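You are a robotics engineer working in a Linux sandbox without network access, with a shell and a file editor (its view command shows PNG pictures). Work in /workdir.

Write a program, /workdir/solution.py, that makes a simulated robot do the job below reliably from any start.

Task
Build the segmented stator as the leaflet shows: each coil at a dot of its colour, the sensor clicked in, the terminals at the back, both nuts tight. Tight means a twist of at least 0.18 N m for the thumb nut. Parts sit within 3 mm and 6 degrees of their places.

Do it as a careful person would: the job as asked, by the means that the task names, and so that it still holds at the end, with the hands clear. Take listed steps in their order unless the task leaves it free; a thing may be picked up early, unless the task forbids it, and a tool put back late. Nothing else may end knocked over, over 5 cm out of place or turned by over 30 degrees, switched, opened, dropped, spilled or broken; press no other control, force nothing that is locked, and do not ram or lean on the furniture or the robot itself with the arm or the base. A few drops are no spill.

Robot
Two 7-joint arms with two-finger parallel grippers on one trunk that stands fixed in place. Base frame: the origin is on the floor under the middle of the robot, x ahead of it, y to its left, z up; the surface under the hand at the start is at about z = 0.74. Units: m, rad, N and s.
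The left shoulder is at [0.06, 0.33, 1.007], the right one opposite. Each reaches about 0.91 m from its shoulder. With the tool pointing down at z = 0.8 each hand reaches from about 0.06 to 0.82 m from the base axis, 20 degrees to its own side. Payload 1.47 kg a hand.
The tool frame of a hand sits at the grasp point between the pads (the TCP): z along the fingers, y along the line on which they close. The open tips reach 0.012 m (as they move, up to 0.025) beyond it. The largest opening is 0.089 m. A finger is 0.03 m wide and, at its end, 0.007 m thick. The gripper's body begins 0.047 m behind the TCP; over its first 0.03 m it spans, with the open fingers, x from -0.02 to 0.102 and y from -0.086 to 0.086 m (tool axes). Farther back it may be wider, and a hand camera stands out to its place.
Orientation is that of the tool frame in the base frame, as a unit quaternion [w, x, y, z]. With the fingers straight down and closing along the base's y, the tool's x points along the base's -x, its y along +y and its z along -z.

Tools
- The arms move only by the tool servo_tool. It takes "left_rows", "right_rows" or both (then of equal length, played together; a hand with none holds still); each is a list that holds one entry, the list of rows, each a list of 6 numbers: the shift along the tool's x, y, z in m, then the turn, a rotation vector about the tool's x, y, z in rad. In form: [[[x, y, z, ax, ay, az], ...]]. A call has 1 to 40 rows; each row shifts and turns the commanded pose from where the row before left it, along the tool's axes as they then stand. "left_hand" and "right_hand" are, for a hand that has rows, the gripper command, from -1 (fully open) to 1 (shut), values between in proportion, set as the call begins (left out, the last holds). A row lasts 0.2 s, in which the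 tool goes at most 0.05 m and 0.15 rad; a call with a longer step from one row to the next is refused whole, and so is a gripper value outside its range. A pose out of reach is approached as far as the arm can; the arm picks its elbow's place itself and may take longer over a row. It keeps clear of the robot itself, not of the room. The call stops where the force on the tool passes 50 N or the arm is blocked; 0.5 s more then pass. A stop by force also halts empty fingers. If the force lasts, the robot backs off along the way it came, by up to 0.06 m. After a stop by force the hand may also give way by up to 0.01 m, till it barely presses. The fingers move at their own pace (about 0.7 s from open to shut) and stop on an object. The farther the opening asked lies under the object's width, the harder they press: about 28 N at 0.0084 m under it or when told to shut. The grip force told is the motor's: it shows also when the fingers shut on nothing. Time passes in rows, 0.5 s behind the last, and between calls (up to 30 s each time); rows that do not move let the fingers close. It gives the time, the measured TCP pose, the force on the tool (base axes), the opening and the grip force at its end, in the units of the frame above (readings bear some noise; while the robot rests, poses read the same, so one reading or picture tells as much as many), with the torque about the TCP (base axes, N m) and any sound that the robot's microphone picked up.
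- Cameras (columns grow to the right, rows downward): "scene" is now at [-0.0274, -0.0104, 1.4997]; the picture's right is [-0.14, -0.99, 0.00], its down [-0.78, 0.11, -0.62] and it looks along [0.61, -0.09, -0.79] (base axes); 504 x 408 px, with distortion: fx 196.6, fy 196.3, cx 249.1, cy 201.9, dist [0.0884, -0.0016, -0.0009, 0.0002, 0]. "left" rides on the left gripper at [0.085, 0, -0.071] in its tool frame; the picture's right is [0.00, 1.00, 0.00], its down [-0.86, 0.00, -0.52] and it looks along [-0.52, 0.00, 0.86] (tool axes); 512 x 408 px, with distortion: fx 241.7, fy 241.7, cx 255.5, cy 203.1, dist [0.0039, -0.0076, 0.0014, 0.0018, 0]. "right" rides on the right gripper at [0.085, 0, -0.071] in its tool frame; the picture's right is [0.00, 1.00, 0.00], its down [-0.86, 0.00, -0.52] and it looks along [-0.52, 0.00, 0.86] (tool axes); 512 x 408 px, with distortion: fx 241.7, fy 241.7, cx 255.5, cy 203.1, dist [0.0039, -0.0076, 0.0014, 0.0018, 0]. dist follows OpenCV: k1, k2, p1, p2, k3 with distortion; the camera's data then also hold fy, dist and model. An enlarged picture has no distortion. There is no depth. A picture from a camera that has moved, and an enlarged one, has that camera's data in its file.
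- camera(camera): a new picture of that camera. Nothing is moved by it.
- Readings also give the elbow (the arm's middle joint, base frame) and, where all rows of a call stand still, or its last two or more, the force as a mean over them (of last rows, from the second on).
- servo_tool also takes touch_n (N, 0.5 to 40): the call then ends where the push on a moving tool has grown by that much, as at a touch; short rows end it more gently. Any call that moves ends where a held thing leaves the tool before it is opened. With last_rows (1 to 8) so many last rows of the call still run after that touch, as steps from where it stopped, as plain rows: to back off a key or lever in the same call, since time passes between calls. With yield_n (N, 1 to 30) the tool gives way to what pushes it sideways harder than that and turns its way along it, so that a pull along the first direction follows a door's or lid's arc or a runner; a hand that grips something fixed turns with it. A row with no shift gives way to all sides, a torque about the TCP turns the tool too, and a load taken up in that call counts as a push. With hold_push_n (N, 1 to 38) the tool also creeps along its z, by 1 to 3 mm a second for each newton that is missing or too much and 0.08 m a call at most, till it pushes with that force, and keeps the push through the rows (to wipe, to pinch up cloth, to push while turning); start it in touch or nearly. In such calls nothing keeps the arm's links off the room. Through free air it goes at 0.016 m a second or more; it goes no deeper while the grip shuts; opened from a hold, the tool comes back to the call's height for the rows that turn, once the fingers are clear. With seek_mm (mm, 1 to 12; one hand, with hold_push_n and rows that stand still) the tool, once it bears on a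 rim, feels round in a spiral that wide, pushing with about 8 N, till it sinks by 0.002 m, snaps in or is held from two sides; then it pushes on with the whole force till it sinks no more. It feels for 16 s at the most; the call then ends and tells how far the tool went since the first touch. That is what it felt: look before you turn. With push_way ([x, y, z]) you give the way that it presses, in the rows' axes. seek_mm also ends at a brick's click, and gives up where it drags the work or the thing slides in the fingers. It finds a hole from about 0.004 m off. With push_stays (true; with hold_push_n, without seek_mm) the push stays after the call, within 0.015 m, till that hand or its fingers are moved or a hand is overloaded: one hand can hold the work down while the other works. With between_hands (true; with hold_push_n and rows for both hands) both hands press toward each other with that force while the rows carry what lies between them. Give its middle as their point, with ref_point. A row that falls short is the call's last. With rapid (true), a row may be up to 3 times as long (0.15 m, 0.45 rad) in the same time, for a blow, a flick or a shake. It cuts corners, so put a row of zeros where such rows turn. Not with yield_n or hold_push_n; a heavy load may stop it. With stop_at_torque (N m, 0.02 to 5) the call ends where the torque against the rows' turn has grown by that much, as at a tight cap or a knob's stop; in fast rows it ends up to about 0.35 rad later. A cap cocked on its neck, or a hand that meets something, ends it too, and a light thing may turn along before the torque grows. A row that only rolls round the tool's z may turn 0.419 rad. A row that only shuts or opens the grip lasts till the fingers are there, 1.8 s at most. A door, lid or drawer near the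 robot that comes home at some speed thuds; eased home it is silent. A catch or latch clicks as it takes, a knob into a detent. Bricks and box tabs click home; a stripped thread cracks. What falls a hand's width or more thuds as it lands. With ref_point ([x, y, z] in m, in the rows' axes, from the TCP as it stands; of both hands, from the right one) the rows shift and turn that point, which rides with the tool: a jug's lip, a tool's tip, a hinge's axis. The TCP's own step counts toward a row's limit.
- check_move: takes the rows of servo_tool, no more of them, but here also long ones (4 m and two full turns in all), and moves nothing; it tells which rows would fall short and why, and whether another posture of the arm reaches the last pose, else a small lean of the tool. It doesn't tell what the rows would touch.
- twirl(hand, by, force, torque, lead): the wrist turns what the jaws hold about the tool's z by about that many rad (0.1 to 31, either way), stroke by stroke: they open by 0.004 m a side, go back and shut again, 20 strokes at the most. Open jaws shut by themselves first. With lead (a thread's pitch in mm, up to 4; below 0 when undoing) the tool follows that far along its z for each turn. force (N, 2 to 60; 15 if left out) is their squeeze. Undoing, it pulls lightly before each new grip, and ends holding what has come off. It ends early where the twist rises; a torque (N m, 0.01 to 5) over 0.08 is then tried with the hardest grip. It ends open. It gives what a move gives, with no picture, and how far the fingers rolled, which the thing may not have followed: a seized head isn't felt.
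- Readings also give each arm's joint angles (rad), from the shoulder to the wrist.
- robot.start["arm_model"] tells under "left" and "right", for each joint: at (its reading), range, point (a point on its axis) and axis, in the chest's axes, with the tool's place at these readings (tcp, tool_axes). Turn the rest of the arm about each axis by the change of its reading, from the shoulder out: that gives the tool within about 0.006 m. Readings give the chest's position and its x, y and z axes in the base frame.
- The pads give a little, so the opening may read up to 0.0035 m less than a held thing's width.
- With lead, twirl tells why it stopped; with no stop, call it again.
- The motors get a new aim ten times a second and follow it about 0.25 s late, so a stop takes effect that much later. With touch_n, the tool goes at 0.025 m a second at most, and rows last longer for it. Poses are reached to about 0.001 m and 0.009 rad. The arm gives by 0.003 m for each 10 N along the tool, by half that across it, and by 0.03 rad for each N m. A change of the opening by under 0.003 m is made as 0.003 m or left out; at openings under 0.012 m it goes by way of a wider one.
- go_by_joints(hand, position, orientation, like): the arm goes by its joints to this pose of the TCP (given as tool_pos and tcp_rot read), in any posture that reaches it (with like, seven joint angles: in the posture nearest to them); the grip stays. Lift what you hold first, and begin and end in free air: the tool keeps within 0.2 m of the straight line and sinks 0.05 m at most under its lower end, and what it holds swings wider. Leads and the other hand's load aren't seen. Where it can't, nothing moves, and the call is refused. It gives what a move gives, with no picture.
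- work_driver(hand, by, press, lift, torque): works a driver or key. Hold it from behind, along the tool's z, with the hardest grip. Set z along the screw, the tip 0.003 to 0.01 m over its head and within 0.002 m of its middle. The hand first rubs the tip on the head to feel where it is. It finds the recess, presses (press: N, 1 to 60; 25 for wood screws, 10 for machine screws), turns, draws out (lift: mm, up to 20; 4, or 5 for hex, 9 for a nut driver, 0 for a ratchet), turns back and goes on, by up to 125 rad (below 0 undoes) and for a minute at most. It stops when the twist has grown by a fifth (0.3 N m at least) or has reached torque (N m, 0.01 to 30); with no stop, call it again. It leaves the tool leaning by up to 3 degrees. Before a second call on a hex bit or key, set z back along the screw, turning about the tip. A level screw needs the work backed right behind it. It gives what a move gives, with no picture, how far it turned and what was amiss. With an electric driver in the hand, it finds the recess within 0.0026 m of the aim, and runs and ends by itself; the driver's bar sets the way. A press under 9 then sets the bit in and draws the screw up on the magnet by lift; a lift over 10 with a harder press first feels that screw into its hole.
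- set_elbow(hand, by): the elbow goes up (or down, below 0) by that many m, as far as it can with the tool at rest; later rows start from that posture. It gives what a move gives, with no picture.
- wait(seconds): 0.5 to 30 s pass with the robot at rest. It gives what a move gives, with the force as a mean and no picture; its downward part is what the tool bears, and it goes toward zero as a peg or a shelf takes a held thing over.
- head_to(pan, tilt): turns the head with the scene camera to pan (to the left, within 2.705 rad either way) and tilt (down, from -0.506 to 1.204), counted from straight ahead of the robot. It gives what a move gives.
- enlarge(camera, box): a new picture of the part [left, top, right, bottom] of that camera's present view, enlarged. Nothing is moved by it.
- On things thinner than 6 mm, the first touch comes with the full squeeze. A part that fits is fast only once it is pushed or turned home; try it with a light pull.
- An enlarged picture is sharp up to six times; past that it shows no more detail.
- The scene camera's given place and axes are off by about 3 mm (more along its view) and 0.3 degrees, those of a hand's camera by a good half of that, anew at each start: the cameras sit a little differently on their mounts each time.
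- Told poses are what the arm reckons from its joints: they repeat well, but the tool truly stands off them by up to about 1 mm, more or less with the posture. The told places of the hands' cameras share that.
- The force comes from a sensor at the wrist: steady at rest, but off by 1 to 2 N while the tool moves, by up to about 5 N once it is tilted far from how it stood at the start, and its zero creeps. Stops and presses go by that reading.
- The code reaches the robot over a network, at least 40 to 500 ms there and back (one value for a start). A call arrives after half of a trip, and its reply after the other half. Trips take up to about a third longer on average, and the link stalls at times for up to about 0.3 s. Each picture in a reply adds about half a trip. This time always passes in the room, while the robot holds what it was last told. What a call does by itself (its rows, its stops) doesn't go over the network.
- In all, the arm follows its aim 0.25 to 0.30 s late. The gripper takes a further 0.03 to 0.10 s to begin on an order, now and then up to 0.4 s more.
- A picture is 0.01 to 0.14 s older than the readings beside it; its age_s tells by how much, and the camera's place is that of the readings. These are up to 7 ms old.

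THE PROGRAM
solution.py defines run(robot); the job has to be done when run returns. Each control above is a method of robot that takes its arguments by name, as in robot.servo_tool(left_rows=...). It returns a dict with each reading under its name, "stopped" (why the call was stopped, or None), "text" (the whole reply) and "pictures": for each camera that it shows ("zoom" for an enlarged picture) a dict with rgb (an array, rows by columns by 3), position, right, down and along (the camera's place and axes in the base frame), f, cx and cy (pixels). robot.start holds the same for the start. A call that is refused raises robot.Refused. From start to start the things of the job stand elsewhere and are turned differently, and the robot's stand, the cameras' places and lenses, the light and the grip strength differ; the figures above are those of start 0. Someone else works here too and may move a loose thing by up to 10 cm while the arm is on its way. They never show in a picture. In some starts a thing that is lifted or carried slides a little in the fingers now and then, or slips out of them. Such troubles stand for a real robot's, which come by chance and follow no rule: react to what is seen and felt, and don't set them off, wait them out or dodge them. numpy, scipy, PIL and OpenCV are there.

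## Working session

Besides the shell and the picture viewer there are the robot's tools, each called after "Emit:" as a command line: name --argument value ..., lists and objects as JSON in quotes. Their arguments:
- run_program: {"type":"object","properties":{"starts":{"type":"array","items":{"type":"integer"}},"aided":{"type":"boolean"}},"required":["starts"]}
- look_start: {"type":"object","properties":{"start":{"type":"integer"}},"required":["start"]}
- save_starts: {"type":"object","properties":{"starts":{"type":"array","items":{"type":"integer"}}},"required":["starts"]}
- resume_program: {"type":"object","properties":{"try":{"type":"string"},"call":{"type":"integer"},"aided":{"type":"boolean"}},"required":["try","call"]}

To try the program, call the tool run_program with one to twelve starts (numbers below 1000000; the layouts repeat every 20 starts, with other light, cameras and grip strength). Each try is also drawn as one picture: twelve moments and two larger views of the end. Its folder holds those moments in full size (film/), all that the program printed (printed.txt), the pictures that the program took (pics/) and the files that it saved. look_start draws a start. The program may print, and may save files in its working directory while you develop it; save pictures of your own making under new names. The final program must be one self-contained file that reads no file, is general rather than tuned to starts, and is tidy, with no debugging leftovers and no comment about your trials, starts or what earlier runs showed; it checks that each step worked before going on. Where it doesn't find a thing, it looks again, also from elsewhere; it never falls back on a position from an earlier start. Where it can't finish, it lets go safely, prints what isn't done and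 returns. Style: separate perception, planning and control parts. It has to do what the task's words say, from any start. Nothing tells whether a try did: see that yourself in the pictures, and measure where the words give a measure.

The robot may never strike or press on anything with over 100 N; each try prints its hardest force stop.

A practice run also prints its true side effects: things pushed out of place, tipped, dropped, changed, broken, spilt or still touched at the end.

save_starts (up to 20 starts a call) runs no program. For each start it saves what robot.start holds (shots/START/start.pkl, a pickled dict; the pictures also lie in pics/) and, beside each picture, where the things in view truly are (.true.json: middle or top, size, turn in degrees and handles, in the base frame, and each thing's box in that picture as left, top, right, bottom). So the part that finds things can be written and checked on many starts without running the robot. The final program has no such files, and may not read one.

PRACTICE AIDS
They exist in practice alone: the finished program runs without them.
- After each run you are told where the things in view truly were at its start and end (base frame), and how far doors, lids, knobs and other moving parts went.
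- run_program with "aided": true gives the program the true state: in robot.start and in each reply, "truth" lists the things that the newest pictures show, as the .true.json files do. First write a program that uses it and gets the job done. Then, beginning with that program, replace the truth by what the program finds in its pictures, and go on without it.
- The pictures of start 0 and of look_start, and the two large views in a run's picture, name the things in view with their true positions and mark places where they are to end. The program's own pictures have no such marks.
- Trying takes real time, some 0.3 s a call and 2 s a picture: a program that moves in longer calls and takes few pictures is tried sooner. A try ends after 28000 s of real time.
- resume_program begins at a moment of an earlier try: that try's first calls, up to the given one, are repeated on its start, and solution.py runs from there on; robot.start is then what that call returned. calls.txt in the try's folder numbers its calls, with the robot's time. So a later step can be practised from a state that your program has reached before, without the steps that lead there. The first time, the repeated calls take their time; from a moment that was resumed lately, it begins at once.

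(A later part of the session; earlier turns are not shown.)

```bash
cd /workdir && cat src/c_view.py src/e_kin.py
```

```text
# =============================================================================
# Perception: pictures, and the poses of things in them
# =============================================================================

# Weights of red, green and blue that make each paint stand out from the bench.
PAINTS = {"red": (1.0, -1.8, 0.8), "yellow": (-0.2, 1.0, -1.0), "blue": (-1.0, 0.0, 1.0),
          "green": (-1.0, 1.1, -0.1), "brass": (1.3, 0.0, -1.7), "black": (-0.4, -0.4, -0.4)}
# Each paint's hue and how far that strays, in degrees, and its least saturation.
HUES = {"red": (357, 13, 0.4), "yellow": (48, 12, 0.5), "blue": (222, 25, 0.45), "green": (135, 30, 0.35), "brass": (38, 12, 0.42)}
TABLE_COLOUR = np.array([168.0, 156.0, 130.0])


def painted(rgb, paint):
    """Which of some colours are a paint."""
    hue, saturation, value = np.moveaxis(cv2.cvtColor(np.atleast_3d(np.float32(rgb)), cv2.COLOR_RGB2HSV), -1, 0)
    if paint == "black":
        return (value < 95) & (saturation < 0.35)
    if paint == "grey":
        return (value >= 95) & (saturation < 0.16)
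    middle, spread, palest = HUES[paint]
    return (np.abs(wrap((hue - middle) * DEG)) < spread * DEG) & (saturation > palest) & (value > 40)


def hidden_by(solids, eye, points, margin=0.0):
    """Which points have a solid, grown by a margin, between them and the eye."""
    hidden = np.zeros(len(points), bool)
    rays = eye - points
    for planes in solids:
        heights = points @ planes[:, :3].T + planes[:, 3] - margin
        slopes = rays @ planes[:, :3].T
        crossings = -heights / np.where(np.abs(slopes) < 1e-12, 1e-12, slopes)
        enter = np.where(slopes < 0, crossings, 0).max(axis=1)
        leave = np.where(slopes >= 0, crossings, 1).min(axis=1)
        hidden |= (enter < leave) & (leave > 0)
    return hidden


def sample(image, pixels):
    """An image's values at pixels, which OpenCV wants in rows of a limited length."""
    count = pixels.size // 2
    rows = np.zeros((count // 256 + 1, 256, 2), np.float32)
    rows.reshape(-1, 2)[:count] = pixels.reshape(-1, 2)
    values = cv2.remap(image, rows, None, cv2.INTER_LINEAR, borderMode=cv2.BORDER_REPLICATE)
    return values.reshape((-1,) + image.shape[2:])[:count].reshape(pixels.shape[:-1] + image.shape[2:])


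@dataclass
class Map:
    """A picture laid onto a plane: colours, places and which cells are seen. Rows run along the plane's x."""
    rgb: np.ndarray
    places: np.ndarray
    seen: np.ndarray
    step: float

    def peaks(self, score, least, spacing):
        """The places and scores of a score's summits, the highest first."""
        score = np.where(self.seen, score, 0)
        summits = (score > least) & (score == ndimage.maximum_filter(score, int(spacing / self.step)))
        order = np.argsort(-score[summits])
        return list(zip(self.places[summits][order], score[summits][order]))

    def filtered(self, image, points, weights=1.0):
        """For each cell, the weighted mean of an image at points around it."""
        cells = np.round(points[:, :2] / self.step).astype(int)
        reach = np.abs(cells).max()
        kernel = np.zeros((2 * reach + 1, 2 * reach + 1), np.float32)
        np.add.at(kernel, tuple((cells + reach).T), weights / len(points))
        return cv2.filter2D(np.float32(image * self.seen), -1, kernel, borderType=cv2.BORDER_CONSTANT)


class View:
    """An enlarged picture of a hand's camera. `screens` are the solids that hide a part of it, the hand's at first."""

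    def __init__(self, picture, mount, width, correction=np.eye(4), gains=1.0):
        self.raw = np.asarray(picture["rgb"], np.float32)
        self.focal = picture["f"]
        self.middle = np.array([picture["cx"], picture["cy"]])
        self.size = np.array(self.raw.shape[1::-1])
        self.told = camera_pose(picture)
        self.tool = self.told @ inv(mount)
        self.screens = [planes @ inv(self.tool) for planes in hand_shape(round(width, 4)).solids[:-2]]
        self.correct(correction, gains)

    def correct(self, correction, gains):
        self.rgb = (self.raw * gains).astype(np.float32)
        self.camera = self.told @ correction
        self.eye = self.camera[:3, 3]
        self.fields = {}

    def project(self, points, camera=None):
        camera = self.camera if camera is None else camera
        local = (points - camera[:3, 3]) @ camera[:3, :3]
        return self.middle + self.focal * local[..., :2] / np.maximum(local[..., 2:], 0.005)

    def on_level(self, pixels, z):
        """Where the rays of pixels meet a height."""
        pixels = np.asarray(pixels, float)
        rays = np.concatenate([(pixels - self.middle) / self.focal, np.ones_like(pixels[..., :1])], -1) @ self.camera[:3, :3].T
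        return self.eye + rays * (z - self.eye[2]) / np.minimum(rays[..., 2:], -1e-3)

    def pixel_size(self, point):
        return (point - self.eye) @ self.camera[:3, 2] / self.focal

    def shows(self, points, margin=1.5 * MM):
        points = np.atleast_2d(points)
        pixels = self.project(points)
        inside = np.all((pixels > 3) & (pixels < self.size - 4), axis=1)
        return inside & ~hidden_by(self.screens, self.eye, points, margin)

    def colours(self, points):
        return sample(self.field("colour"), self.project(points))

    def field(self, paint):
        """The picture as the strength of a paint, or in colour for a thing without one."""
        if paint not in self.fields:
            image = self.rgb @ np.float32(PAINTS[paint]) if paint in PAINTS else self.rgb
            self.fields[paint] = cv2.GaussianBlur(image, (0, 0), 0.8)
        return self.fields[paint]

    def mask(self, paint):
        """The picture as 1 where it shows a paint, and as a little under 0 elsewhere."""
        if ("mask", paint) not in self.fields:
            self.fields["mask", paint] = np.where(painted(self.field("colour"), paint), 1.0, -0.6).astype(np.float32)
        return self.fields["mask", paint]

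    def ahead(self, z):
        """The level pose at a height that the view is aimed at."""
        return level(self.on_level(self.middle, z))

    def map(self, plane, half=0.39, step=1.5 * MM):
        span = np.arange(-round(half / step), round(half / step) + 1) * step
        places = carry(plane, lattice(span, span, [0])).reshape(len(span), len(span), 3)
        coarse = places[::4, ::4]
        seen = self.shows(coarse.reshape(-1, 3), 3 * MM).reshape(coarse.shape[:2])
        seen = ndimage.binary_erosion(seen, border_value=1).repeat(4, 0).repeat(4, 1)[:len(span), :len(span)]
        return Map(self.colours(places), places, seen, step)


def camera_pose(picture):
    axes = np.array([picture["right"], picture["down"], picture["along"]], float).T
    return pose(picture["position"], Rotation.from_matrix(axes).as_matrix())


def outline(view, shape, frame, creases=False):
    """The edge points of a thing at a pose that a view shows.

    Gives their places in the thing's frame, their pixels and the picture's
    way out of the thing at each.
    """
    eye = carry(inv(frame), view.eye)
    edges = shape.edges
    facing = np.einsum("nij,nj->ni", edges[:, 6:].reshape(-1, 2, 3), eye - edges[:, :3]) > 0
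    keep = facing[:, 0] != facing[:, 1]
    if creases:
        keep |= facing[:, 0] & (np.sum(edges[:, 6:9] * edges[:, 9:], axis=1) < 0.5)
    edges = edges[keep & (norm(np.cross(edges[:, 3:6], unit(eye - edges[:, :3])), axis=1) > 0.3)]
    out = unit(edges[:, 6:9] + edges[:, 9:])
    places = carry(frame, edges[:, :3])
    seen = ~hidden_by(shape.solids, eye, edges[:, :3] + 0.3 * MM * out) & view.shows(places, 1.0 * MM)
    edges, out, places = edges[seen], out[seen], places[seen]
    pixels = view.project(places)
    ways = unit(view.project(carry(frame, edges[:, :3] + 0.1 * MM * edges[:, 3:6])) - pixels)
    across = ways[:, ::-1] * (1, -1)
    outward = view.project(carry(frame, edges[:, :3] + 0.1 * MM * out)) - pixels
    across *= np.where(np.sum(across * outward, axis=1) < 0, -1, 1)[:, None]
    return edges[:, :3], pixels, across


def find_edges(view, paint, pixels, across, reach):
    """For each edge point, how far out the likeliest edge lies (pixels) and how sharp it is."""
    offsets = np.arange(-np.ceil(reach) - 2, np.ceil(reach) + 2.1, 0.5)
    along = across[:, ::-1] * (1, -1)
    lines = pixels[:, None] + across[:, None] * offsets[None, :, None]
    image = view.field(paint)
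    profile = sum(sample(image, lines + side * along[:, None]) for side in (-1.5, 0, 1.5)) / 3
    drop = profile[:, :-4] - profile[:, 4:]
    drop = drop if paint in PAINTS else norm(drop, axis=-1)
    offsets = offsets[2:-2]
    peak = (drop[:, 1:-1] >= drop[:, :-2]) & (drop[:, 1:-1] > drop[:, 2:])
    liking = np.sqrt(np.maximum(drop[:, 1:-1], 0)) * peak * np.exp(-0.5 * (offsets[1:-1] / (0.6 * reach)) ** 2)
    best, rows = liking.argmax(axis=1) + 1, np.arange(len(drop))
    before, at, after = drop[rows, best - 1], drop[rows, best], drop[rows, best + 1]
    between = np.clip(0.5 * (before - after) / np.minimum(before - 2 * at + after, -1e-6), -0.5, 0.5)
    return offsets[best] + 0.5 * between, np.where(liking.max(axis=1) > 0, at, 0)


@dataclass
class Fit:
    """A pose, and the share of the outline that the pictures bear out."""
    frame: np.ndarray
    support: float = 0.0


def refine(views, shape, paint, frame, slack, reach=3 * MM):
    """Draws a pose onto the edges in the views.

    `slack` is how far the pose may be off: along the base's three axes, then
    round them. All views but the last may slip a little, as the arm's reckoning does.
    """
    start, faint = frame, 5.0
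    slack = np.r_[slack, np.full(2 * len(views) - 2, 0.3 * MM), 1e-6, 1e-6]
    slips = np.zeros((len(views), 2))
    fit = Fit(frame)
    for narrowing in (1.0, 1.0, 0.7, 0.5, 0.35, 0.25, 0.15, 0.1, 0.1):
        jacobians, gaps, weights, agreeing = [], [], [], []
        for number, view in enumerate(views):
            places, pixels, across = outline(view, shape, frame, paint not in PAINTS)
            if len(places) < 8:
                continue
            size = view.pixel_size(frame[:3, 3])
            span = max(2.5, narrowing * reach / size, 2 * shape.roughness / size)
            gap, sharpness = find_edges(view, paint, pixels + slips[number] / size, across, span)
            arms = places @ frame[:3, :3].T
            jacobian = np.zeros((len(places), len(slack)))
            for column, move in enumerate([*np.eye(3), *(np.cross(axis, arms) for axis in np.eye(3))]):
                jacobian[:, column] = np.sum((view.project(arms + frame[:3, 3] + 1e-5 * move) - pixels) * across, axis=1) / 1e-5
            jacobian[:, 6 + 2 * number:8 + 2 * number] = across / size
            jacobians.append(jacobian)
            gaps.append(gap)
            weights.append(np.clip((sharpness - faint) / (3 * faint), 0, 1) / (1 + (gap / (0.35 * span)) ** 2) ** 2)
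            agreeing.append((sharpness > faint) & (np.abs(gap) < max(1.0, shape.roughness / size)))
        if not gaps:
            return Fit(frame)
        jacobian, gap, weight = np.vstack(jacobians), np.concatenate(gaps), 0.3 * np.concatenate(weights)
        drift = np.r_[frame[:3, 3] - start[:3, 3], turn_of(frame @ inv(start)), slips.ravel()]
        step = np.linalg.solve(jacobian.T * weight @ jacobian + np.diag(slack ** -2.0),
                               jacobian.T @ (weight * gap) - drift / slack ** 2)
        frame = pose(frame[:3, 3] + step[:3], spin(*step[3:6])[:3, :3] @ frame[:3, :3])
        slips += step[6:].reshape(-1, 2)
        fit = Fit(frame, min(np.concatenate(agreeing).mean(), agreeing[-1].mean() + 0.1))
    return fit


# =============================================================================
# Planning: reach, room for the hand, grasps and places to put things down
# =============================================================================

class Kinematics:
    """One arm's joints, from the model that the robot gives at the start; `barred` are poses that it did not get to."""

    def __init__(self, start, name):
        model = start["arm_model"][name]
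        chest = pose(start["chest position"], np.array(start["chest axes"], float).T)
        self.rest = np.array(model["at"])
        self.low, self.high = np.array(model["range"]).T
        self.points = carry(chest, model["point"])
        self.axes = unit(np.array(model["axis"]) @ chest[:3, :3].T)
        axes = Rotation.from_matrix(np.array(model["tool_axes"]).T).as_matrix()
        self.tool = chest @ pose(model["tcp"], axes)
        self.shoulder = self.points[0]
        self.other_shoulder = carry(chest, start["arm_model"]["left" if name == "right" else "right"]["point"][0])
        self.solved, self.barred = {}, []

    def chain(self, joints):
        """The tool's pose, and each joint's point and axis."""
        frame, points, axes = np.eye(4), [], []
        for point, axis, change in zip(self.points, self.axes, joints - self.rest):
            points.append(carry(frame, point))
            axes.append(frame[:3, :3] @ axis)
            turn = cv2.Rodrigues(axis * change)[0]
            frame = frame @ pose(point - turn @ point, turn)
        return frame @ self.tool, np.array(points), np.array(axes)

    def solve(self, target):
        """Joints for a pose with the elbow up, or None if it is out of reach."""
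        key = np.rint(target * 1e4).astype(int).tobytes()
        if key not in self.solved:
            self.solved[key] = self.iterate(target)
        return self.solved[key]

    def iterate(self, target):
        offset = target[:3, 3] - 0.2 * target[:3, 2] - self.shoulder
        if norm(offset) > 0.78:
            return None
        azimuth = np.arctan2(offset[1], offset[0]) * self.axes[0, 2]
        joints = np.array([azimuth, 0.2, 0.0, 1.9, 0.0, 1.0, 0.0])
        roll = (inv(self.chain(joints)[0]) @ target)
        joints[6] = yaw_of(roll) * np.sign(self.axes[6] @ self.tool[:3, 2])
        free = [0, 1, 3, 4, 5, 6]
        for _ in range(40):
            tool, points, axes = self.chain(joints)
            error = np.r_[target[:3, 3] - tool[:3, 3], 0.3 * turn_of(target @ inv(tool))]
            if norm(error) < 2e-4:
                break
            jacobian = np.c_[np.cross(axes, tool[:3, 3] - points), 0.3 * axes].T[:, free]
            step = np.linalg.solve(jacobian.T @ jacobian + 2e-5 * np.eye(6), jacobian.T @ error)
            joints[free] += step * min(1.0, 0.5 / np.abs(step).max())
        else:
            return None
        joints[6] = wrap(joints[6])
        return joints if self.leeway(joints) > 0.03 else None

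    def leeway(self, joints):
        """How far the joints are from their stops, and the elbow from being stretched."""
        return min((joints - self.low).min(), ((self.high - joints) * (1, 1, 1, 2.5, 1, 1, 1)).min(), (joints[3] - 0.3) / 3)

    def stretched(self, target):
        return norm(target[:3, 3] - 0.3 * target[:3, 2] - self.shoulder) > 0.715

    def keeps_clear(self, target):
        """Whether the hand and the wrist at a pose keep off the two arms' columns and off the poses that are barred."""
        hand, wrist = carry(target, hand_shape(0.06).corners * (1, 1, 0.7))[:, :2], carry(target, -0.25 * UP)[:2]
        return (norm(hand - self.other_shoulder[:2], axis=1).min() > 0.135 and norm(wrist - self.other_shoulder[:2]) > 0.2
                and norm(hand - self.shoulder[:2], axis=1).min() > 0.09
                and not any(apart(target, each) < 0.03 and norm(target[:3, :3] - each[:3, :3]) < 0.35 for each in self.barred))

    def reaches(self, *targets, leeway=0.15):
        return all(self.keeps_clear(each) and self.solve(each) is not None and self.leeway(self.solve(each)) > leeway for each in targets)

    @staticmethod
    def nearest_yaws(tool):
        """Yaws for a hand that points down, from that of a pose outward."""
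        yaw = np.arctan2(-tool[0, 1], tool[1, 1])
        return yaw + np.array(sorted(np.arange(-150, 181, 30), key=abs)) * DEG

    def way_between(self, start, end, roll=0.0):
        """Poses along a swing of the joints between two poses, at an evenly changing height; the wrist starts near a roll."""
        first, last = self.solve(start), self.solve(end)
        if first is None or last is None:
            return [end]
        first = np.r_[first[:6], roll + wrap(first[6] - roll)]
        length = max(norm(end[:3, 3] - start[:3, 3]) / 0.032, np.abs(last - first)[[0, 4, 5, 6]].max() / 0.12)
        count = int(length) + 2
        steps = np.minimum(1, np.minimum(np.arange(1, count + 1), np.arange(count, 0, -1)) / 2)
        poses = []
        for share in (np.cumsum(steps) / steps.sum())[:-1]:
            frame = self.chain(first + share * (last - first))[0]
            frame[2, 3] = start[2, 3] + share * (end[2, 3] - start[2, 3])
            poses.append(frame)
        return poses + [end]
```

```bash
cd /workdir && cat src/f_plan.py
```

```text
# Heights over the bench: over everything on it, over the loose parts alone, and over the small round ones alone.
CRUISE, SKIM, LOW_SKIM = 120 * MM, 62 * MM, 30 * MM
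RELEASE = 5 * MM
RAIL_HEIGHT, TRAY_HEIGHT = 14 * MM, 4 * MM


def clearance(tool, width, points):
    """About how far the hand at a pose keeps from some points."""
    local = carry(inv(tool), points)
    hand = hand_shape(round(width, 4))
    local = local[np.all((local > hand.corners.min(axis=0) - 0.01) & (local < hand.corners.max(axis=0) + 0.01), axis=1)]
    if not len(local):
        return 0.01
    return min((local @ planes[:, :3].T + planes[:, 3]).max(axis=1).min() for planes in hand.solids)


def hand_bottom(tool, width):
    return carry(tool, hand_shape(round(width, 4)).corners)[:, 2].min()


def stays_over(tool, width, floor):
    """Whether the hand at a pose comes from above, by 18 degrees at least, and keeps over a height."""
    return tool[2, 2] < -0.3 and hand_bottom(tool, width) > floor + 0.6 * MM


def crowding(room):
    return max(0.0, 4 * MM - room) / (1.5 * MM)


def firm(picks):
    return [pick for pick in picks if pick[2] < 10]


def likeness(tool, other):
    """From 1 for two poses of the fingers that are the same to 0."""
    off = inv(tool) @ other
    return np.exp(-(norm(off[:3, 3]) / (25 * MM)) ** 2 - (2 - off[2, 2] - abs(off[1, 1])) / 0.07)


def rail_risk(height):
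    """The cost of finger tips at a height by a ring: they are safe over the rack's rails, or where the ring hangs below them."""
    return 0.0 if height > RAIL_HEIGHT - 1.5 * MM else 0.5 + abs(height - 6 * MM) / (2 * MM)


@dataclass
class Seat:
    """The poses that a thing may end in, its play in them, and three heights over them.

    At `entry` it first meets anything, up to `drop` it may be let go for want
    of room, and up to `proud` it counts as in if it stops there twice.
    """
    frames: list
    play: float = 0.8 * MM
    entry: float = 0.0
    drop: float = 2 * MM
    proud: float = 3 * MM
    final: bool = True

    def holding(self, thing):
        """The pose that a thing has all but fallen into, or None."""
        for frame in self.frames:
            off = inv(frame) @ thing.frame
            turn = tilt_of(off) if thing.kind.round else norm(turn_of(off))
            if norm(off[:2, 3]) < 3 * MM and abs(off[2, 3]) < self.proud and turn < 6 * DEG:
                return frame
        return None


def ways_to_lie(kind, frame):
    """The turns in which a thing may be put down: its usual ones, and failing those the one that it has."""
    return kind.rests + [pose(turn=frame[:3, :3])]


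def bench_seat(kind, rest, spot):
    """The seat for a thing that is to lie in some way at a spot; on its side, its top is toward the robot."""
    frames = [upright_first(kind, kind.resting(rest, spot, yaw)) for yaw in all_round(30 * DEG)]
    return Seat([frame for frame in frames if frame[0, 2] < 0.1], entry=8 * MM, drop=12 * MM, proud=16 * MM, final=False)


@dataclass(eq=False)
class Held:
    """A thing in a hand."""
    kind: Kind
    in_tool: np.ndarray
    width: float

    def __post_init__(self):
        """A round thing's frame is rolled so that the fingers come from the side of its x, or else close along its y."""
        if self.kind.round:
            side = -self.in_tool[2, :2]
            side = side if norm(side) > 0.2 else np.cross(self.in_tool[1, :3], UP)
            self.in_tool = self.in_tool @ spin(z=np.arctan2(side[1], side[0]))

    @property
    def sag(self):
        """How much lower it may hang if it has turned in the fingers."""
        return 0.12 * norm(carry(self.in_tool, self.kind.shape.points), axis=1).max()


@dataclass
class Plan:
    """Which arm takes a thing how, and where it brings it."""
    arm: str
    grasp: Grasp
    opening: float
    seat: Seat
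    cost: float


class Planner:
    def __init__(self, bench, kinematics):
        self.bench, self.kinematics = bench, kinematics

    def cruising(self, arm, tool, width, held=None):
        """The pose over a tool's pose in which the hand and its load pass over everything; far out, the hand leans to get there."""
        kinematics = self.kinematics[arm]
        axis = unit(np.cross(tool[:3, 3] - kinematics.shoulder, UP))
        for lean in (0, 5 * DEG, 10 * DEG):
            over = pose(tool[:3, 3], (spin(*lean * axis) @ tool)[:3, :3])
            bottom = hand_bottom(over, width)
            if held:
                bottom = min(bottom, held.kind.shape.lowest(over @ held.in_tool) - held.sag)
            over = raised(over, max(0.0, self.bench.table_z + CRUISE - bottom))
            if not kinematics.stretched(over):
                break
        return over

    def carrying(self, poses, held):
        """The poses of a way, each as low as lets the hand and its load pass, so that a thing that slips has not far to fall."""
        bench = self.bench
        floors = np.clip(ndimage.maximum_filter(bench.heights(), 11) + 10 * MM, LOW_SKIM if held.kind.round else SKIM, CRUISE)
        parts = ((hand_shape(round(held.width, 4)).points, 0.0), (carry(held.in_tool, held.kind.shape.points), held.sag))

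        def lift(points):
            return bench.table_z + (floors[bench.cells_of(points)] - points[:, 2]).max()

        heights = [tool[2, 3] + max(lift(carry(tool, points)) + sag for points, sag in parts) for tool in poses]
        heights = ndimage.maximum_filter1d(heights, 3)
        slopes = 25 * MM * np.abs(np.subtract.outer(range(len(poses)), range(len(poses))))
        return [raised(tool, height - tool[2, 3]) for tool, height in zip(poses, (heights - slopes).max(axis=1))]

    def route(self, arm, start, roll, tool, held):
        """The way of a held thing to over a pose. A round one comes to the housing from outside, as it would be lost in the bore."""
        kinematics, over = self.kinematics[arm], self.cruising(arm, tool, held.width, held)
        outward = ((tool @ held.in_tool)[:3, 3] - self.bench.housing[:3, 3]) * (1, 1, 0)
        outside = shift(*(0.06 * unit(outward))) @ over
        if held.kind.round and norm(outward) < 0.08 and kinematics.reaches(outside):
            way = kinematics.way_between(start, outside, roll) + kinematics.way_between(outside, over)
        else:
            way = kinematics.way_between(start, over, roll)
        return self.carrying([start] + way, held)

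    def passes_high(self, arm, joints, target, width):
        """Whether the hand stays over everything when the joints go evenly to a pose."""
        kinematics = self.kinematics[arm]
        last = kinematics.solve(target)
        return last is not None and all(hand_bottom(kinematics.chain(between)[0], width) > self.bench.table_z + CRUISE - 5 * MM
                                        for between in np.linspace(joints, last, 12))

    def picks(self, thing, without=None, fitting=False):
        """The grasps that have room at a thing where it lies, each with its opening and cost; the cheapest first."""
        bench, picks = self.bench, []
        points = bench.obstacles(without or thing)
        points = points[norm(points - thing.frame[:3, 3], axis=1) < 0.38]
        floor = np.clip(thing.points[:, 2].min(), bench.table_z, bench.table_z + (0 if thing.kind.hollow else TRAY_HEIGHT))
        for grasp in thing.kind.grasps:
            tool = thing.frame @ grasp.tool
            if fitting > grasp.fitting or not stays_over(tool, grasp.width, floor):
                continue
            misses = sum(likeness(tool, miss) for miss in bench.misses)
            cost = grasp.cost + 5 * misses
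            if thing.kind.hollow:
                cost += rail_risk(hand_bottom(tool, grasp.width + 10 * MM) - bench.table_z)
            for spare, dislike in ((10 * MM, 0), (6 * MM, 1.5)) if misses < 2.5 else ():
                room = min(clearance(raised(tool, 2 * MM), grasp.width + spare, points), clearance(tool, grasp.width, points) + 2 * MM)
                if room > 2 * MM and stays_over(tool, grasp.width + spare, floor):
                    picks.append((grasp, grasp.width + spare, cost + dislike + crowding(room)))
                    break
        return sorted(picks, key=lambda pick: pick[2])

    def release_height(self, tool, width, drop, points):
        """How far over a pose the hand has to let go for want of room, and its cost; or None."""
        for height in np.arange(0, drop + 0.1 * MM, 0.5 * MM):
            above = raised(tool, height)
            if not stays_over(above, width, self.bench.table_z) or clearance(above, width, points) < 0.7 * MM:
                continue
            room = clearance(raised(above, 3 * MM), width + RELEASE, points)
            if room > 1.5 * MM:
                return height, crowding(room) + height / (8 * MM)
        return None

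    def placings(self, arm, held, seat, without=None, leeway=0.15):
        """The ways to bring a held thing to a seat: the thing's pose, the height to let go at, and the cost."""
        points = self.bench.obstacles(without)
        points = points[norm(points - seat.frames[0][:3, 3], axis=1) < 0.38]
        for frame in seat.frames:
            tool = frame @ inv(held.in_tool)
            if not stays_over(tool, held.width, self.bench.table_z - seat.drop):
                continue
            if self.kinematics[arm].reaches(tool, self.cruising(arm, tool, held.width, held), leeway=leeway):
                release = self.release_height(tool, held.width, seat.drop, points)
                if release:
                    yield frame, *release

    def direct(self, thing, seat, arms, picks):
        """The best plan that brings a thing to a seat in one grasp, or None; the first arm is liked best."""
        best, floor = None, self.bench.table_z - seat.drop
        for grasp, opening, cost in picks:
            tool = thing.frame @ grasp.tool
            held = Held(thing.kind, inv(grasp.tool), grasp.width)
            suits = grasp.fitting >= seat.final and any(stays_over(frame @ inv(held.in_tool), grasp.width, floor) for frame in seat.frames)
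            for order, arm in enumerate(arms if suits else []):
                if best and cost + 2 * order >= best.cost - 0.2:
                    continue
                if self.kinematics[arm].reaches(tool, self.cruising(arm, tool, opening)):
                    for _, _, more in self.placings(arm, held, seat, thing):
                        if best is None or cost + 2 * order + more < best.cost:
                            best = Plan(arm, grasp, opening, seat, cost + 2 * order + more)
        return best

    def free_spots(self, kind, without=None):
        """Places with room for a thing and the fingers: bare ones, those near the housing first, then those that its like have left."""
        bench = self.bench
        obstacles = bench.obstacles(without)[:, :2]
        room = ndimage.distance_transform_edt(bench.bare & (bench.heights(without) == 0)) * CELL
        cost = norm(bench.cells - bench.housing[:3, 3] * (1, 1, 0) + 0.1 * X, axis=2) - 3 * np.minimum(room, kind.size + 0.03)
        cost[(room < kind.size + 0.005) | (bench.cells[..., 0] > bench.housing[0, 3] + 0.1)] = np.inf
        spots = []
        while np.isfinite(cost).any() and len(spots) < 5:
            spots.append(bench.cells[np.unravel_index(cost.argmin(), cost.shape)] + bench.table_z * UP)
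            cost[norm(bench.cells[..., :2] - spots[-1][:2], axis=2) < 0.07] = np.inf
        left = [np.r_[thing.frame[:2, 3], thing.points[:, 2].min()] for thing in bench.vacated
                if thing.kind.hollow == kind.hollow and thing.kind.round == kind.round]
        gaps = [norm(obstacles - spot[:2], axis=1).min() for spot in left]
        return spots + [left[number] for number in np.argsort(gaps)[::-1][:4] if gaps[number] > kind.size + 2 * MM]

    def spare_seats(self, kind, frame):
        """Seats on the bench for a thing that is at a pose, the handiest first."""
        return (bench_seat(kind, rest, spot) for rest, spot in itertools.product(ways_to_lie(kind, frame), self.free_spots(kind)))

    def place_aside(self, arm, tool, held):
        """A seat on the bench that a held thing can be brought to, or None."""
        seats = self.spare_seats(held.kind, tool @ held.in_tool)
        return next((seat for seat in seats if any(self.placings(arm, held, seat, leeway=0.05))), None)

    def first_plan(self, thing, seats, arms, picks):
        """The plan that brings a thing to the first of some seats that it can be brought to, or None."""
        return next(filter(None, (self.direct(thing, seat, arms, picks) for seat in seats)), None) if picks else None

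    def plan(self, thing, seat, arms):
        """A plan to a seat, or else to a place on the bench from which the thing gets on; in a firm grasp if there is one."""
        picks = self.picks(thing)
        plans = (self.first_plan(thing, itertools.chain([seat], self.stopovers(thing, seat, arms, some)), arms, some)
                 for some in (firm(picks), picks))
        return next(filter(None, plans), None)

    def stopovers(self, thing, seat, arms, picks):
        """Seats on the bench from which the next grasp brings a thing to its seat, or else lays it in a handier way."""
        kind, spots = thing.kind, self.free_spots(thing.kind, thing)
        for (number, rest), spot in itertools.product(enumerate(ways_to_lie(kind, thing.frame)), spots):
            spare = bench_seat(kind, rest, spot)
            if self.direct(thing, spare, arms, picks):
                onward = [seat] + [bench_seat(kind, handier, spot) for handier in kind.rests[:number]]
                moved = [Thing(kind, frame, 1.0) for frame in spare.frames]
                yield replace(spare, frames=[each.frame for each in moved
                                             if self.first_plan(each, onward, arms, firm(self.picks(each, thing, not number)))])

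    def clearing(self, thing, arms):
        """A plan that takes a thing out of the way, or None."""
        return self.first_plan(thing, self.spare_seats(thing.kind, thing.frame), arms, self.picks(thing))

    def viewpoints(self, arm, mount, point, distance, pitches, askew=0.0):
        """Poses in reach from which a hand's camera looks at a point, or past it toward the arm's easy reach; the likeliest first."""
        kinematics = self.kinematics[arm]
        azimuth = np.arctan2(*(point - kinematics.shoulder)[1::-1])
        point = point + askew * heading(azimuth) * np.sign(0.45 - norm((point - kinematics.shoulder)[:2]))
        for pitch, turn in itertools.product(pitches, (1.6, -1.6, 0.7, -0.7, 2.4, -2.4, 3.1)):
            tool = spin(z=azimuth + turn) @ DOWN @ spin(y=pitch)
            tool[:3, 3] = point - carry(tool @ mount, distance * UP)
            tool = raised(tool, max(0.0, self.bench.table_z + CRUISE + 0.015 - hand_bottom(tool, 0.088)))
            behind = self.bench.housing is not None and tool[0, 3] > self.bench.housing[0, 3] + 0.09
            if not behind and kinematics.reaches(tool):
                yield tool

    def downright(self, arm, tips, like, width):
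        """Poses in reach with the finger tips pointing down at a point, from those turned most like a pose."""
        kinematics = self.kinematics[arm]
        tools = (level(tips + finger_reach(width) * UP, yaw) @ DOWN for yaw in kinematics.nearest_yaws(like))
        return (tool for tool in tools if kinematics.reaches(tool, self.cruising(arm, tool, width), leeway=0.05))

    def inspection_poses(self, arm, mount, thing, plan):
        """A pose beside a thing and one over it, from which the fingers hide as little as may be."""
        kinematics = self.kinematics[arm]
        tool = thing.frame @ plan.grasp.tool
        if tool[2, 2] > -0.95:
            tool = next(self.downright(arm, thing.frame[:3, 3], tool, plan.opening), tool)
        over = self.cruising(arm, tool, plan.opening)
        inward = unit((kinematics.shoulder - over[:3, 3]) * (1, 1, 0))
        asides = [shift(*(0.07 * carry(spin(z=turn * DEG), inward) + 0.01 * UP)) @ over for turn in (0, 45, -45, 90, -90, 180)]
        points = thing.frame[:3, 3] + circle(max(0.04, thing.kind.size))

        def hidden(aside):
            local = carry(inv(aside), points)
            seen = carry(inv(mount), local)
            outside = np.any(np.abs(seen[:, :2]) > seen[:, 2:] * (1.0, 0.8), axis=1)
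            return round(5 * np.mean(outside | hidden_by(hand_shape(round(plan.opening, 4)).solids[:-2], mount[:3, 3], local)))

        return sorted(filter(kinematics.reaches, asides), key=hidden)[:1] + [over]

    def views_round(self, arm, mount, point, distance, count):
        """Poses from which a hand's camera looks at a point from sides as far apart as its reach allows."""
        for askew in (0.0, 0.05, 0.1):
            poses = list(self.viewpoints(arm, mount, point, distance, (0.0, 0.3), askew))
            if len(poses) > count:
                break
        return self.spread(arm, poses, count, lambda a, b: apart(a @ mount, b @ mount))

    def calibration_poses(self, arm, mount, count):
        """Views of the housing that differ as much as the arm's reach allows."""
        poses = [tool for distance, pitches in ((0.19, (0.0, 0.3)), (0.27, (0.5, 0.0, -0.25)))
                 for tool in self.viewpoints(arm, mount, self.bench.housing[:3, 3], distance, pitches)]
        return self.spread(arm, poses, count, lambda a, b: norm(turn_of(inv(a) @ b)) + 6 * abs(a[2, 3] - b[2, 3]))

    def spread(self, arm, poses, count, difference):
        """Some of the poses that differ much from one another, in the order in which the wrist rolls through them."""
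        chosen = poses[:1]
        while 0 < len(chosen) < min(count, len(poses)):
            chosen.append(max(poses, key=lambda tool: min(difference(tool, each) for each in chosen)))
        return sorted(chosen, key=lambda tool: self.kinematics[arm].solve(tool)[6])
```

```bash
cd /workdir && cat src/g_ctrl.py && sed -n 1,290p src/h_job.py
```

```text
# =============================================================================
# Control: the link to the robot, and the moves and the camera of one arm
# =============================================================================

WIDE_OPEN = 0.0888
# How far the arm is sent past a touch for each newton of push.
GIVE = 0.85 * MM
# How far off the wrist's force may read when the hand is level.
LEAN_ERROR = 5


class Link:
    """Calls the robot and keeps its newest readings and the sounds that it hears."""

    def __init__(self, robot):
        self.robot = robot
        self.reading = dict(robot.start)
        self.heard = []

    def call(self, control, **arguments):
        try:
            reply = getattr(self.robot, control)(**arguments)
        except self.robot.Refused as refusal:
            raise Trouble(f"{control} was refused: {refusal}") from None
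        self.reading.update(reply)
        self.heard += [line for line in reply["text"].splitlines() if line.startswith("heard")]
        return reply


class Arm:
    """`aim` is the pose last commanded, from which the robot counts its rows.

    `mount` is the camera's told pose in the tool's frame, taken from all
    pictures so far, since each single reading of the tool is noisy.
    """

    def __init__(self, link, name):
        self.link, self.name = link, name
        self.kinematics = Kinematics(link.reading, name)
        self.lens = link.reading["pictures"][name]
        self.mount = inv(self.pose) @ camera_pose(self.lens)
        self.mounts = [self.mount]
        self.correction, self.gains = np.eye(4), np.ones(3)
        self.housing = None
        self.aim = self.pose
        self.held = None

    def read(self, what):
        return np.array(self.link.reading[f"{self.name}_{what}"], float)

    @property
    def pose(self):
        return pose(self.read("tool_pos"), Rotation.from_quat(np.roll(self.read("tcp_rot"), -1)).as_matrix())

    @property
    def joints(self):
        return self.read("joint angles")

    @property
    def awry(self):
        """Whether the elbow has swung aside from the posture that moves are planned in."""
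        return abs(self.joints[2]) > 0.4

    @property
    def width(self):
        return float(np.clip(self.read("width"), 0, WIDE_OPEN))

    @property
    def grips(self):
        """Whether the thing that the hand took still keeps the fingers apart."""
        return self.width > 0.6 * self.held.width

    def is_at(self, target, slack):
        return norm(self.pose[:3, 3] - target[:3, 3]) < slack and norm(turn_of(inv(self.pose) @ target)) < 10 * slack

    def rows_to(self, target, step):
        change = inv(self.aim) @ target
        turn = turn_of(change)
        count = int(max(1, np.ceil(norm(change[:3, 3]) / step), np.ceil(norm(turn) / 0.145)))
        rows = [np.r_[change[:3, 3] @ spin(*(turn * i / count))[:3, :3], turn] / count for i in range(count)]
        self.aim = target
        return [row.tolist() for row in rows]

    def move(self, *targets, step=0.03, width=None, rest=0, **options):
        """Goes straight from pose to pose, and gives why it stopped short, or None."""
        rows = [row for target in targets for row in self.rows_to(target, step)] + [[0.0] * 6] * rest
        if width is not None:
            options[f"{self.name}_hand"] = float(np.clip(1 - 2 * width / WIDE_OPEN, -1, 1))
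        for first in range(0, len(rows), 40):
            reply = self.link.call("servo_tool", **{f"{self.name}_rows": [rows[first:first + 40]]}, **options)
            stopped = reply["stopped"] or ("out of reach" if "hand out of reach" in reply["text"] else None)
            if stopped:
                self.aim = self.pose
            if self.held and not self.grips:
                raise Trouble(f"the {self.held.kind.name} has left the fingers")
            if stopped:
                return stopped
        return None

    def go(self, *targets, **options):
        """A move that has to arrive, or nearly so where the arm's reach ends."""
        stopped = self.move(*targets, **options)
        if stopped and not (stopped == "out of reach" and targets and self.is_at(targets[-1], 5 * MM)):
            raise Trouble(f"the {self.name} hand was stopped: {stopped}")

    def set_fingers(self, width):
        self.move(width=width, rest=1)

    def feel(self, target, force, by=()):
        """Shifts slowly toward a pose, by way of others, until something pushes back, and gives the height that is left."""
        corners = [each[:3, 3] for each in (self.aim, *by, target)]
        stopped = self.move(*by, target, step=4 * MM, touch_n=force + LEAN_ERROR * (1 - target[2, 2] ** 2))
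        if stopped and "on the row's line" in stopped:
            line = np.linspace(corners[:-1], corners[1:], 300).reshape(-1, 3)
            self.aim = pose(line[norm(line - self.pose[:3, 3], axis=1).argmin()], target[:3, :3])
        return self.pose[2, 3] - target[2, 3]

    def swing(self, way, width=None, step=0.048):
        """Goes along a way through free air, and makes sure that it has come to its end."""
        target = way[-1]
        if not self.move(*way, step=step, width=width) and not self.is_at(target, 1.5 * MM):
            self.go(rest=2)
        if not self.is_at(target, 1.5 * MM):
            log("late", (self.pose - target)[:3, 3] / MM)
            self.aim = self.pose
            if not self.is_at(target, 5 * MM):
                self.kinematics.barred.append(target)
                raise Trouble(f"the {self.name} hand did not get to {target[:3, 3].round(3)}")
            self.go(target)
            log("then", (self.pose - target)[:3, 3] / MM)

    def swing_to(self, target, width=None):
        self.swing(self.kinematics.way_between(self.aim, target, self.joints[6]), width)

    def repose(self, target):
        """Goes by the joints, ending at rest with the elbow up, and tells whether the robot found a way."""
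        quaternion = np.roll(Rotation.from_matrix(target[:3, :3]).as_quat(), 1)
        try:
            reply = self.link.call("go_by_joints", hand=self.name, position=target[:3, 3].tolist(),
                                   orientation=quaternion.tolist(), like=self.kinematics.solve(target).tolist())
        except Trouble:
            return False
        self.aim = self.pose if reply["stopped"] else target
        self.link.call("wait", seconds=0.5)
        return not reply["stopped"]

    def twirl(self, angle, torque):
        """Screws down what is between the fingers, and tells whether the twist rose to the torque."""
        reply = self.link.call("twirl", hand=self.name, by=float(np.clip(angle, 0.1, 31)), torque=torque, lead=THREAD_PITCH / MM)
        self.aim, self.held = self.pose, None
        log("twirl", angle, self.pose, reply["stopped"], " ".join(reply["text"].split("head pan")[1].splitlines()[1:3]))
        return "rose to the torque" in (reply["stopped"] or "")

    def look(self, points=None, margin=0.0):
        """An enlarged picture that takes in some points, or all that the camera sees."""
        middle = np.array([self.lens["cx"], self.lens["cy"]])
        limit = np.array(self.lens["rgb"].shape[1::-1]) - 4
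        low, high = np.array([4, 4]), limit
        if points is not None:
            local = carry(inv(self.pose @ self.mount), points)
            depth = np.maximum(local[:, 2:], 0.03)
            pixels, spare = middle + self.lens["f"] * local[:, :2] / depth, self.lens["f"] * margin / depth
            low, high = np.clip((pixels - spare).min(axis=0), 4, limit), np.clip((pixels + spare).max(axis=0), 4, limit)
            half = np.minimum(max(45, *((high - low) / (2, 1.6))) * np.array([1, 0.8]), (limit - 4) / 2)
            centre = np.clip((low + high) / 2, 4 + half, limit - half)
            low, high = centre - half, centre + half
        picture = self.link.call("enlarge", camera=self.name, box=[int(round(side)) for side in (*low, *high)])["pictures"]["zoom"]
        self.mounts.append(inv(self.pose) @ camera_pose(picture))
        self.mount = pose(np.median(self.mounts, axis=0)[:3, 3], Rotation.from_matrix(np.array(self.mounts)[:, :3, :3]).mean().as_matrix())
        return View(picture, self.mount, self.width, self.correction, self.gains)


# =============================================================================
# The job
# =============================================================================

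PARKS = {"left": level((0.25, 0.66, 1.08), -0.3) @ DOWN, "right": level((0.25, -0.66, 1.08), 0.3) @ DOWN}
# How many moves one part may take, and how far round a place a search looks.
MOVES, SEARCHED = 20, 0.17
# The twist that the nuts get, in N m, and their height when they nearly bear.
TIGHT, SNUG = 0.26, RING_TOPS["grey"] + NUT_FOOT + 0.3 * MM
# Where a thing is tried at its seat, in units of the seat's play; it is sighted anew before each group.
NUDGES = np.array([[(0, 0), (0, 0), (1, 0), (-1, 0)], [(0, 0), (0, 1), (0, -1), (0, 0)], [(1, 1), (-1, -1), (1, -1), (-1, 1)]])


def persist(step, *arguments):
    """Runs a step that can simply be begun anew, three times at most."""
    for _ in range(2):
        try:
            return step(*arguments)
        except Trouble as trouble:
            log("TROUBLE", trouble)
            print(f"Trying again: {trouble}.")
    return step(*arguments)


class Builder:
    def __init__(self, robot):
        self.link = Link(robot)
        self.arms = {name: Arm(self.link, name) for name in ("right", "left")}
        self.bench = Bench()
        self.planner = Planner(self.bench, {name: arm.kinematics for name, arm in self.arms.items()})
        self.arm = self.arms["right"]
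        self.lost_at = None
        self.nuts = {}

    # ----- getting about

    def arm_names(self):
        return sorted(self.arms, key=lambda name: name != self.arm.name)

    def cruising(self, tool, width):
        return self.planner.cruising(self.arm.name, tool, width, self.arm.held)

    def rise(self):
        """Lifts the hand, and what it holds, straight up over everything."""
        arm = self.arm
        above = self.cruising(arm.aim, arm.width)
        if arm.held:
            above, = self.planner.carrying([above], arm.held)
        lift = above[2, 3] - arm.aim[2, 3]
        if lift > 2 * MM:
            arm.go(raised(arm.aim, min(8 * MM, lift / 4)), raised(arm.aim, lift / 2), above)

    def repose(self, target):
        """Takes the empty hand to a pose by the joints if that way is clear; an arm that is awry goes higher to clear it."""
        arm = self.arm
        for lift in (0, 0.05, 0.1) if arm.awry else (0,):
            if lift:
                arm.move(raised(arm.aim, 0.05))
            if self.planner.passes_high(arm.name, arm.joints, raised(target, lift), arm.width) and arm.repose(raised(target, lift)):
                return not lift
        return False

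    def go_to(self, target, width=None):
        """Rises and takes the empty hand to a pose in free air: far by the joints, else at an even height."""
        arm = self.arm
        self.rise()
        far = norm(target[:3, 3] - arm.aim[:3, 3]) > 0.1 or norm(turn_of(inv(arm.aim) @ target)) > 0.6
        if arm.held or not (far or arm.awry) or not self.repose(target):
            arm.swing_to(target, width)
        elif width is not None and abs(width - arm.width) > 3 * MM:
            arm.set_fingers(width)

    def carry_over(self, tool):
        """Carries the held thing, low but over everything, until the hand is over a pose; gently if it could roll."""
        arm = self.arm
        self.rise()
        arm.swing(self.planner.route(arm.name, arm.aim, arm.joints[6], tool, arm.held), step=0.02 if arm.held.kind.round else 0.048)

    def use(self, name):
        """Makes an arm the one at work, with the other one out of its way."""
        if self.arm.name != name:
            self.go_to(PARKS[self.arm.name], WIDE_OPEN)
            self.arm = self.arms[name]
        if self.arm.housing is not None:
            self.bench.housing = self.arm.housing

    def views_from(self, poses, points=None, margin=0.0):
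        """The views from those of some poses that the hand gets to."""
        for tool in poses:
            try:
                self.go_to(tool, WIDE_OPEN)
            except Trouble as trouble:
                print(f"Leaving out a view: {trouble}.")
            else:
                yield self.arm.look(points, margin)

    def overlook(self, point, distance=0.3, choice=0):
        """A wide view of a point from over it, by whichever arm gets there; or None."""
        for pitches, name in itertools.product(((0.54, 0.25), (0.0, -0.3)), self.arm_names()):
            arm = self.arms[name]
            poses = list(self.planner.viewpoints(name, arm.mount, point, distance, pitches))[choice:]
            if poses and (arm.housing is not None or arm is self.arm):
                self.use(name)
                return next(self.views_from(poses), None)
        return None

    def look_round(self, point, distance, half):
        """Views from several sides of what lies round a point, by the arm that gets round it best."""
        poses = {name: self.planner.views_round(name, self.arms[name].mount, point, distance, 4) for name in self.arm_names()}
        spans = {name: sum(apart(a, b) for a, b in itertools.combinations(each, 2)) for name, each in poses.items()}
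        self.use(max(spans, key=lambda name: spans[name] * (1.5 if name == self.arm.name else 1)))
        return list(self.views_from(poses[self.arm.name], point + circle(half)))

    # ----- getting to know the bench

    def find_the_housing(self):
        rim_z = ROUGH_TABLE_Z + RIM_HEIGHT
        for choice, x, y in itertools.product(range(2), (0.52, 0.36, 0.68), (-0.12, -0.4, 0.15)):
            view = self.overlook(np.array([x, y, rim_z]), 0.32, choice)
            self.bench.housing = view and find_housing(view, view.ahead(rim_z))
            if self.bench.housing is not None:
                return
        raise Trouble("the housing was not found")

    def touch_housing(self):
        """The rim's height by a light touch on the mandrel, or None if that is out of reach."""
        arm, top = self.arm, carry(self.bench.housing, MANDREL_TOP * UP)
        tool = next(self.planner.downright(arm.name, top, arm.aim, 0), None)
        if tool is None:
            return None
        self.go_to(self.cruising(tool, 0), 0)
        arm.go(raised(tool, 12 * MM))
        left = arm.feel(raised(tool, -8 * MM), 3)
        return self.bench.housing[2, 3] + left - 8 * MM if left > MM else None

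    def calibrate(self):
        """Finds the housing as the arm at work reckons it, and how its camera sits and sees colours."""
        arm, bench = self.arm, self.bench
        views, rough = [], []
        for view in self.views_from(self.planner.calibration_poses(arm.name, arm.mount, 6), carry(bench.housing, circle(0.075)), 0.01):
            frame = find_housing(view, bench.housing, 0.085, 0.7 * MM)
            if frame is not None:
                views.append(view)
                rough.append(level(frame[:3, 3], yaw_of(bench.housing) + wrap(12 * (yaw_of(frame) - yaw_of(bench.housing))) / 12))
        if len(views) < 2:
            raise Trouble(f"the {arm.name} camera did not see the housing's dots")
        arm.gains = table_gains(arm.look(), bench.housing)
        for view in views:
            view.correct(np.eye(4), arm.gains)
        if not bench.dots:
            back = face_back(views, rough)
            rough = [frame @ back for frame in rough]
            bench.dots = read_dots(views, rough)
        sightings = [(view, dot_pixels(view, frame, bench.dots)) for view, frame in zip(views, rough)]
        bench.housing = level(np.r_[np.mean(rough, axis=0)[:2, 3], bench.housing[2, 3]], yaw_of(rough[0]))
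        rim_z = self.touch_housing()
        start = raised(bench.housing, 0 if rim_z is None else rim_z - bench.housing[2, 3])
        slack = [0.01, 0.01, 1.0 * MM if rim_z is None else 0.1 * MM, 0.1]
        housing, correction, misfit = fit_housing(sightings, start, slack, [1.5 * MM] * 3 + [0.003] * 3)
        log("cal", arm.name, housing[:3, 3], yaw_of(housing) / DEG, rim_z, correction[:3, 3] / MM, turn_of(correction) / DEG, arm.gains, misfit / MM, [len(p) for _, p in sightings], bench.dots)
        if misfit > 1.0 * MM:
            raise Trouble(f"the {arm.name} camera's views of the housing don't agree")
        bench.housing, arm.housing, arm.correction = housing, housing, correction

    def survey(self, offsets):
        for offset in offsets:
            view = self.overlook(carry(self.bench.housing, (*offset, -RIM_HEIGHT)))
            if view:
                self.bench.note_bare(view)
                self.bench.search(view)

    def prepare(self):
        for name, tool in (("left", PARKS["left"]), ("right", level((0.36, -0.2, 1.06), -0.6) @ DOWN)):
            if not self.arms[name].repose(tool):
                self.arms[name].swing_to(tool)
        self.find_the_housing()
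        persist(self.calibrate)
        self.survey([(0.0, -0.25), (0.08, -0.47), (-0.03, -0.52), (-0.17, -0.5), (-0.17, -0.25), (-0.17, 0.0)])
        self.use("left")
        persist(self.calibrate)
        self.survey([(0.0, 0.22), (-0.16, 0.26)])
        for t in self.bench.things: log(t.kind.name, t.frame, t.support)

    def search_for_ring(self, kind, views, centre):
        for widest in (10 * DEG, 80 * DEG):
            thing = find_leaning_ring(views, kind, centre, SEARCHED, widest) if self.bench.missing(kind) else None
            if thing:
                log("found", kind.name, thing.frame, thing.support)
                self.bench.add(thing, 0.5)

    def search_for_small(self, kind, views, centre):
        """Goes close to the spots of a kind's paint that belong to nothing known."""
        bench, tried = self.bench, []
        while bench.missing(kind) and len(tried) < 4:
            spots = paint_spots(views, kind.paint, centre, SEARCHED, bench.painted_points(kind.paint))
            spot = next((spot for spot in spots if all(norm((spot - each)[:2]) > 0.03 for each in tried)), None)
            if spot is None:
                return
            tried.append(spot)
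            close = self.look_round(spot, 0.2, 0.06)
            spots = paint_spots(close, kind.paint, np.r_[spot[:2], centre[2]], 0.06, bench.painted_points(kind.paint)) if close else []
            for view in close:
                view.screens += bench.screens(spot)
            if len(spots):
                thing = find_fallen_small(close, kind, spots)
                log("found", kind.name, thing.frame, thing.support, spot)
                bench.add(thing, 0.45)

    def find(self, kind):
        """Looks for a missing thing round where one was lost, then all over the bench, and for what else has moved there."""
        bench = self.bench
        known = len(bench.loose(kind))
        places = [] if self.lost_at is None else [self.lost_at + (x, y, 0) for x, y in ((0, 0), (0, -0.14), (0, 0.14), (-0.12, 0), (0.12, 0))]
        places += [carry(bench.housing, (x, y, 0)) for y in (-0.48, -0.24, 0.0, 0.3) for x in (0.04, -0.17)]
        for place in places:
            centre = np.r_[place[:2], bench.table_z]
            views = self.look_round(centre + 0.02 * UP, 0.28, SEARCHED)
            if len(views) < 2:
                continue
            bench.note_bare(max(views, key=lambda view: -view.camera[2, 2]))
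            for each in dict.fromkeys([kind] + bench.check(views, centre, SEARCHED)):
                (self.search_for_ring if each.hollow else self.search_for_small)(each, views, centre)
            if len(bench.loose(kind)) > known or not bench.missing(kind):
                return
        if not bench.loose(kind):
            raise Trouble(f"no {kind.name} was found")

    # ----- taking a thing and putting it down

    def choose(self, kind, seat):
        """The thing of a kind to take next and the plan for it; if none has room, a neighbour that is in the way."""
        bench, arms = self.bench, self.arm_names()
        things = sorted(bench.loose(kind), key=lambda thing: thing.tries // 3 + apart(thing.frame, bench.housing))
        if not things:
            raise Trouble(f"no loose {kind.name} is known")
        others = sorted((thing for thing in bench.things if thing is not things[0] and apart(thing.frame, things[0].frame) < 0.1),
                        key=lambda thing: apart(thing.frame, things[0].frame))
        choices = itertools.chain(((thing, self.planner.plan(thing, seat, arms)) for thing in things),
                                  ((thing, self.planner.clearing(thing, arms)) for thing in others))
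        for thing, plan in choices:
            if plan:
                return thing, plan
        self.lose(things[0])
        raise Trouble(f"no hand has room to take the {kind.name}")

    def lose(self, thing):
        """Forgets a thing, so that it is looked for anew."""
        self.bench.forget(thing)
        self.lost_at = thing.frame[:3, 3]

    def inspect(self, thing, plan):
        """Looks at a thing from beside and from over its grasp, to know exactly how it lies."""
        arm, bench = self.arm, self.bench
        views = []
        for tool in self.planner.inspection_poses(arm.name, arm.mount, thing, plan):
            self.go_to(tool, plan.opening)
            views.append(arm.look(thing.points, 0.035 if thing.kind.round else 0.02))
            views[-1].screens += bench.screens(thing.frame[:3, 3], thing)
        fit = locate(views, thing)
        log("seen", thing.kind.name, fit.frame, fit.support, (fit.frame[:3, 3] - thing.frame[:3, 3]) / MM)
        if fit.support < 0.45:
            self.lose(thing)
            raise Trouble(f"the {thing.kind.name} is no longer where it was seen")
        thing.frame, thing.support = bench.settled(thing.kind, sighted(views, thing.kind, fit).frame), fit.support
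        if thing.kind.round or tilt_of(thing.frame) > 20 * DEG:
            post = find_post(views, bench.table_z, thing.frame[:3, 3])
            log("post", post)
            if post is not None and (thing.kind is SENSOR or apart(post, thing.frame) > 12 * MM):
                bench.post = post

    def grip(self, thing, plan):
        arm, kind, grasp = self.arm, thing.kind, plan.grasp
        tool = thing.frame @ grasp.tool
        self.go_to(self.cruising(tool, plan.opening), plan.opening)
        before, top = tool @ shift(z=-10 * MM), max(self.bench.table_z + 0.066, thing.points[:, 2].max() + 0.008)
        arm.go(raised(before, max(5 * MM, top - hand_bottom(before, plan.opening))))
        left = arm.feel(tool, 4, [before] if tool[2, 2] > -0.98 else [])
        thing.tries += 1
        self.bench.misses.append(tool)
        if left > grasp.spare:
            raise Trouble(f"the fingers met something {left / MM:.0f} mm over their place at the {kind.name}")
        arm.set_fingers(0)
        log("grip", kind.name, arm.name, grasp.cost, plan.cost, "left", left / MM, "width", arm.width / MM, arm.read("wrist_force"), arm.read("joint angles"))
        if not -4.5 * MM < arm.width - grasp.width < 2.5 * MM:
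            width = arm.width
            arm.set_fingers(plan.opening)
            raise Trouble(f"the fingers closed to {width / MM:.0f} mm at the {kind.name}")
        in_tool = inv(arm.pose) @ thing.frame
```

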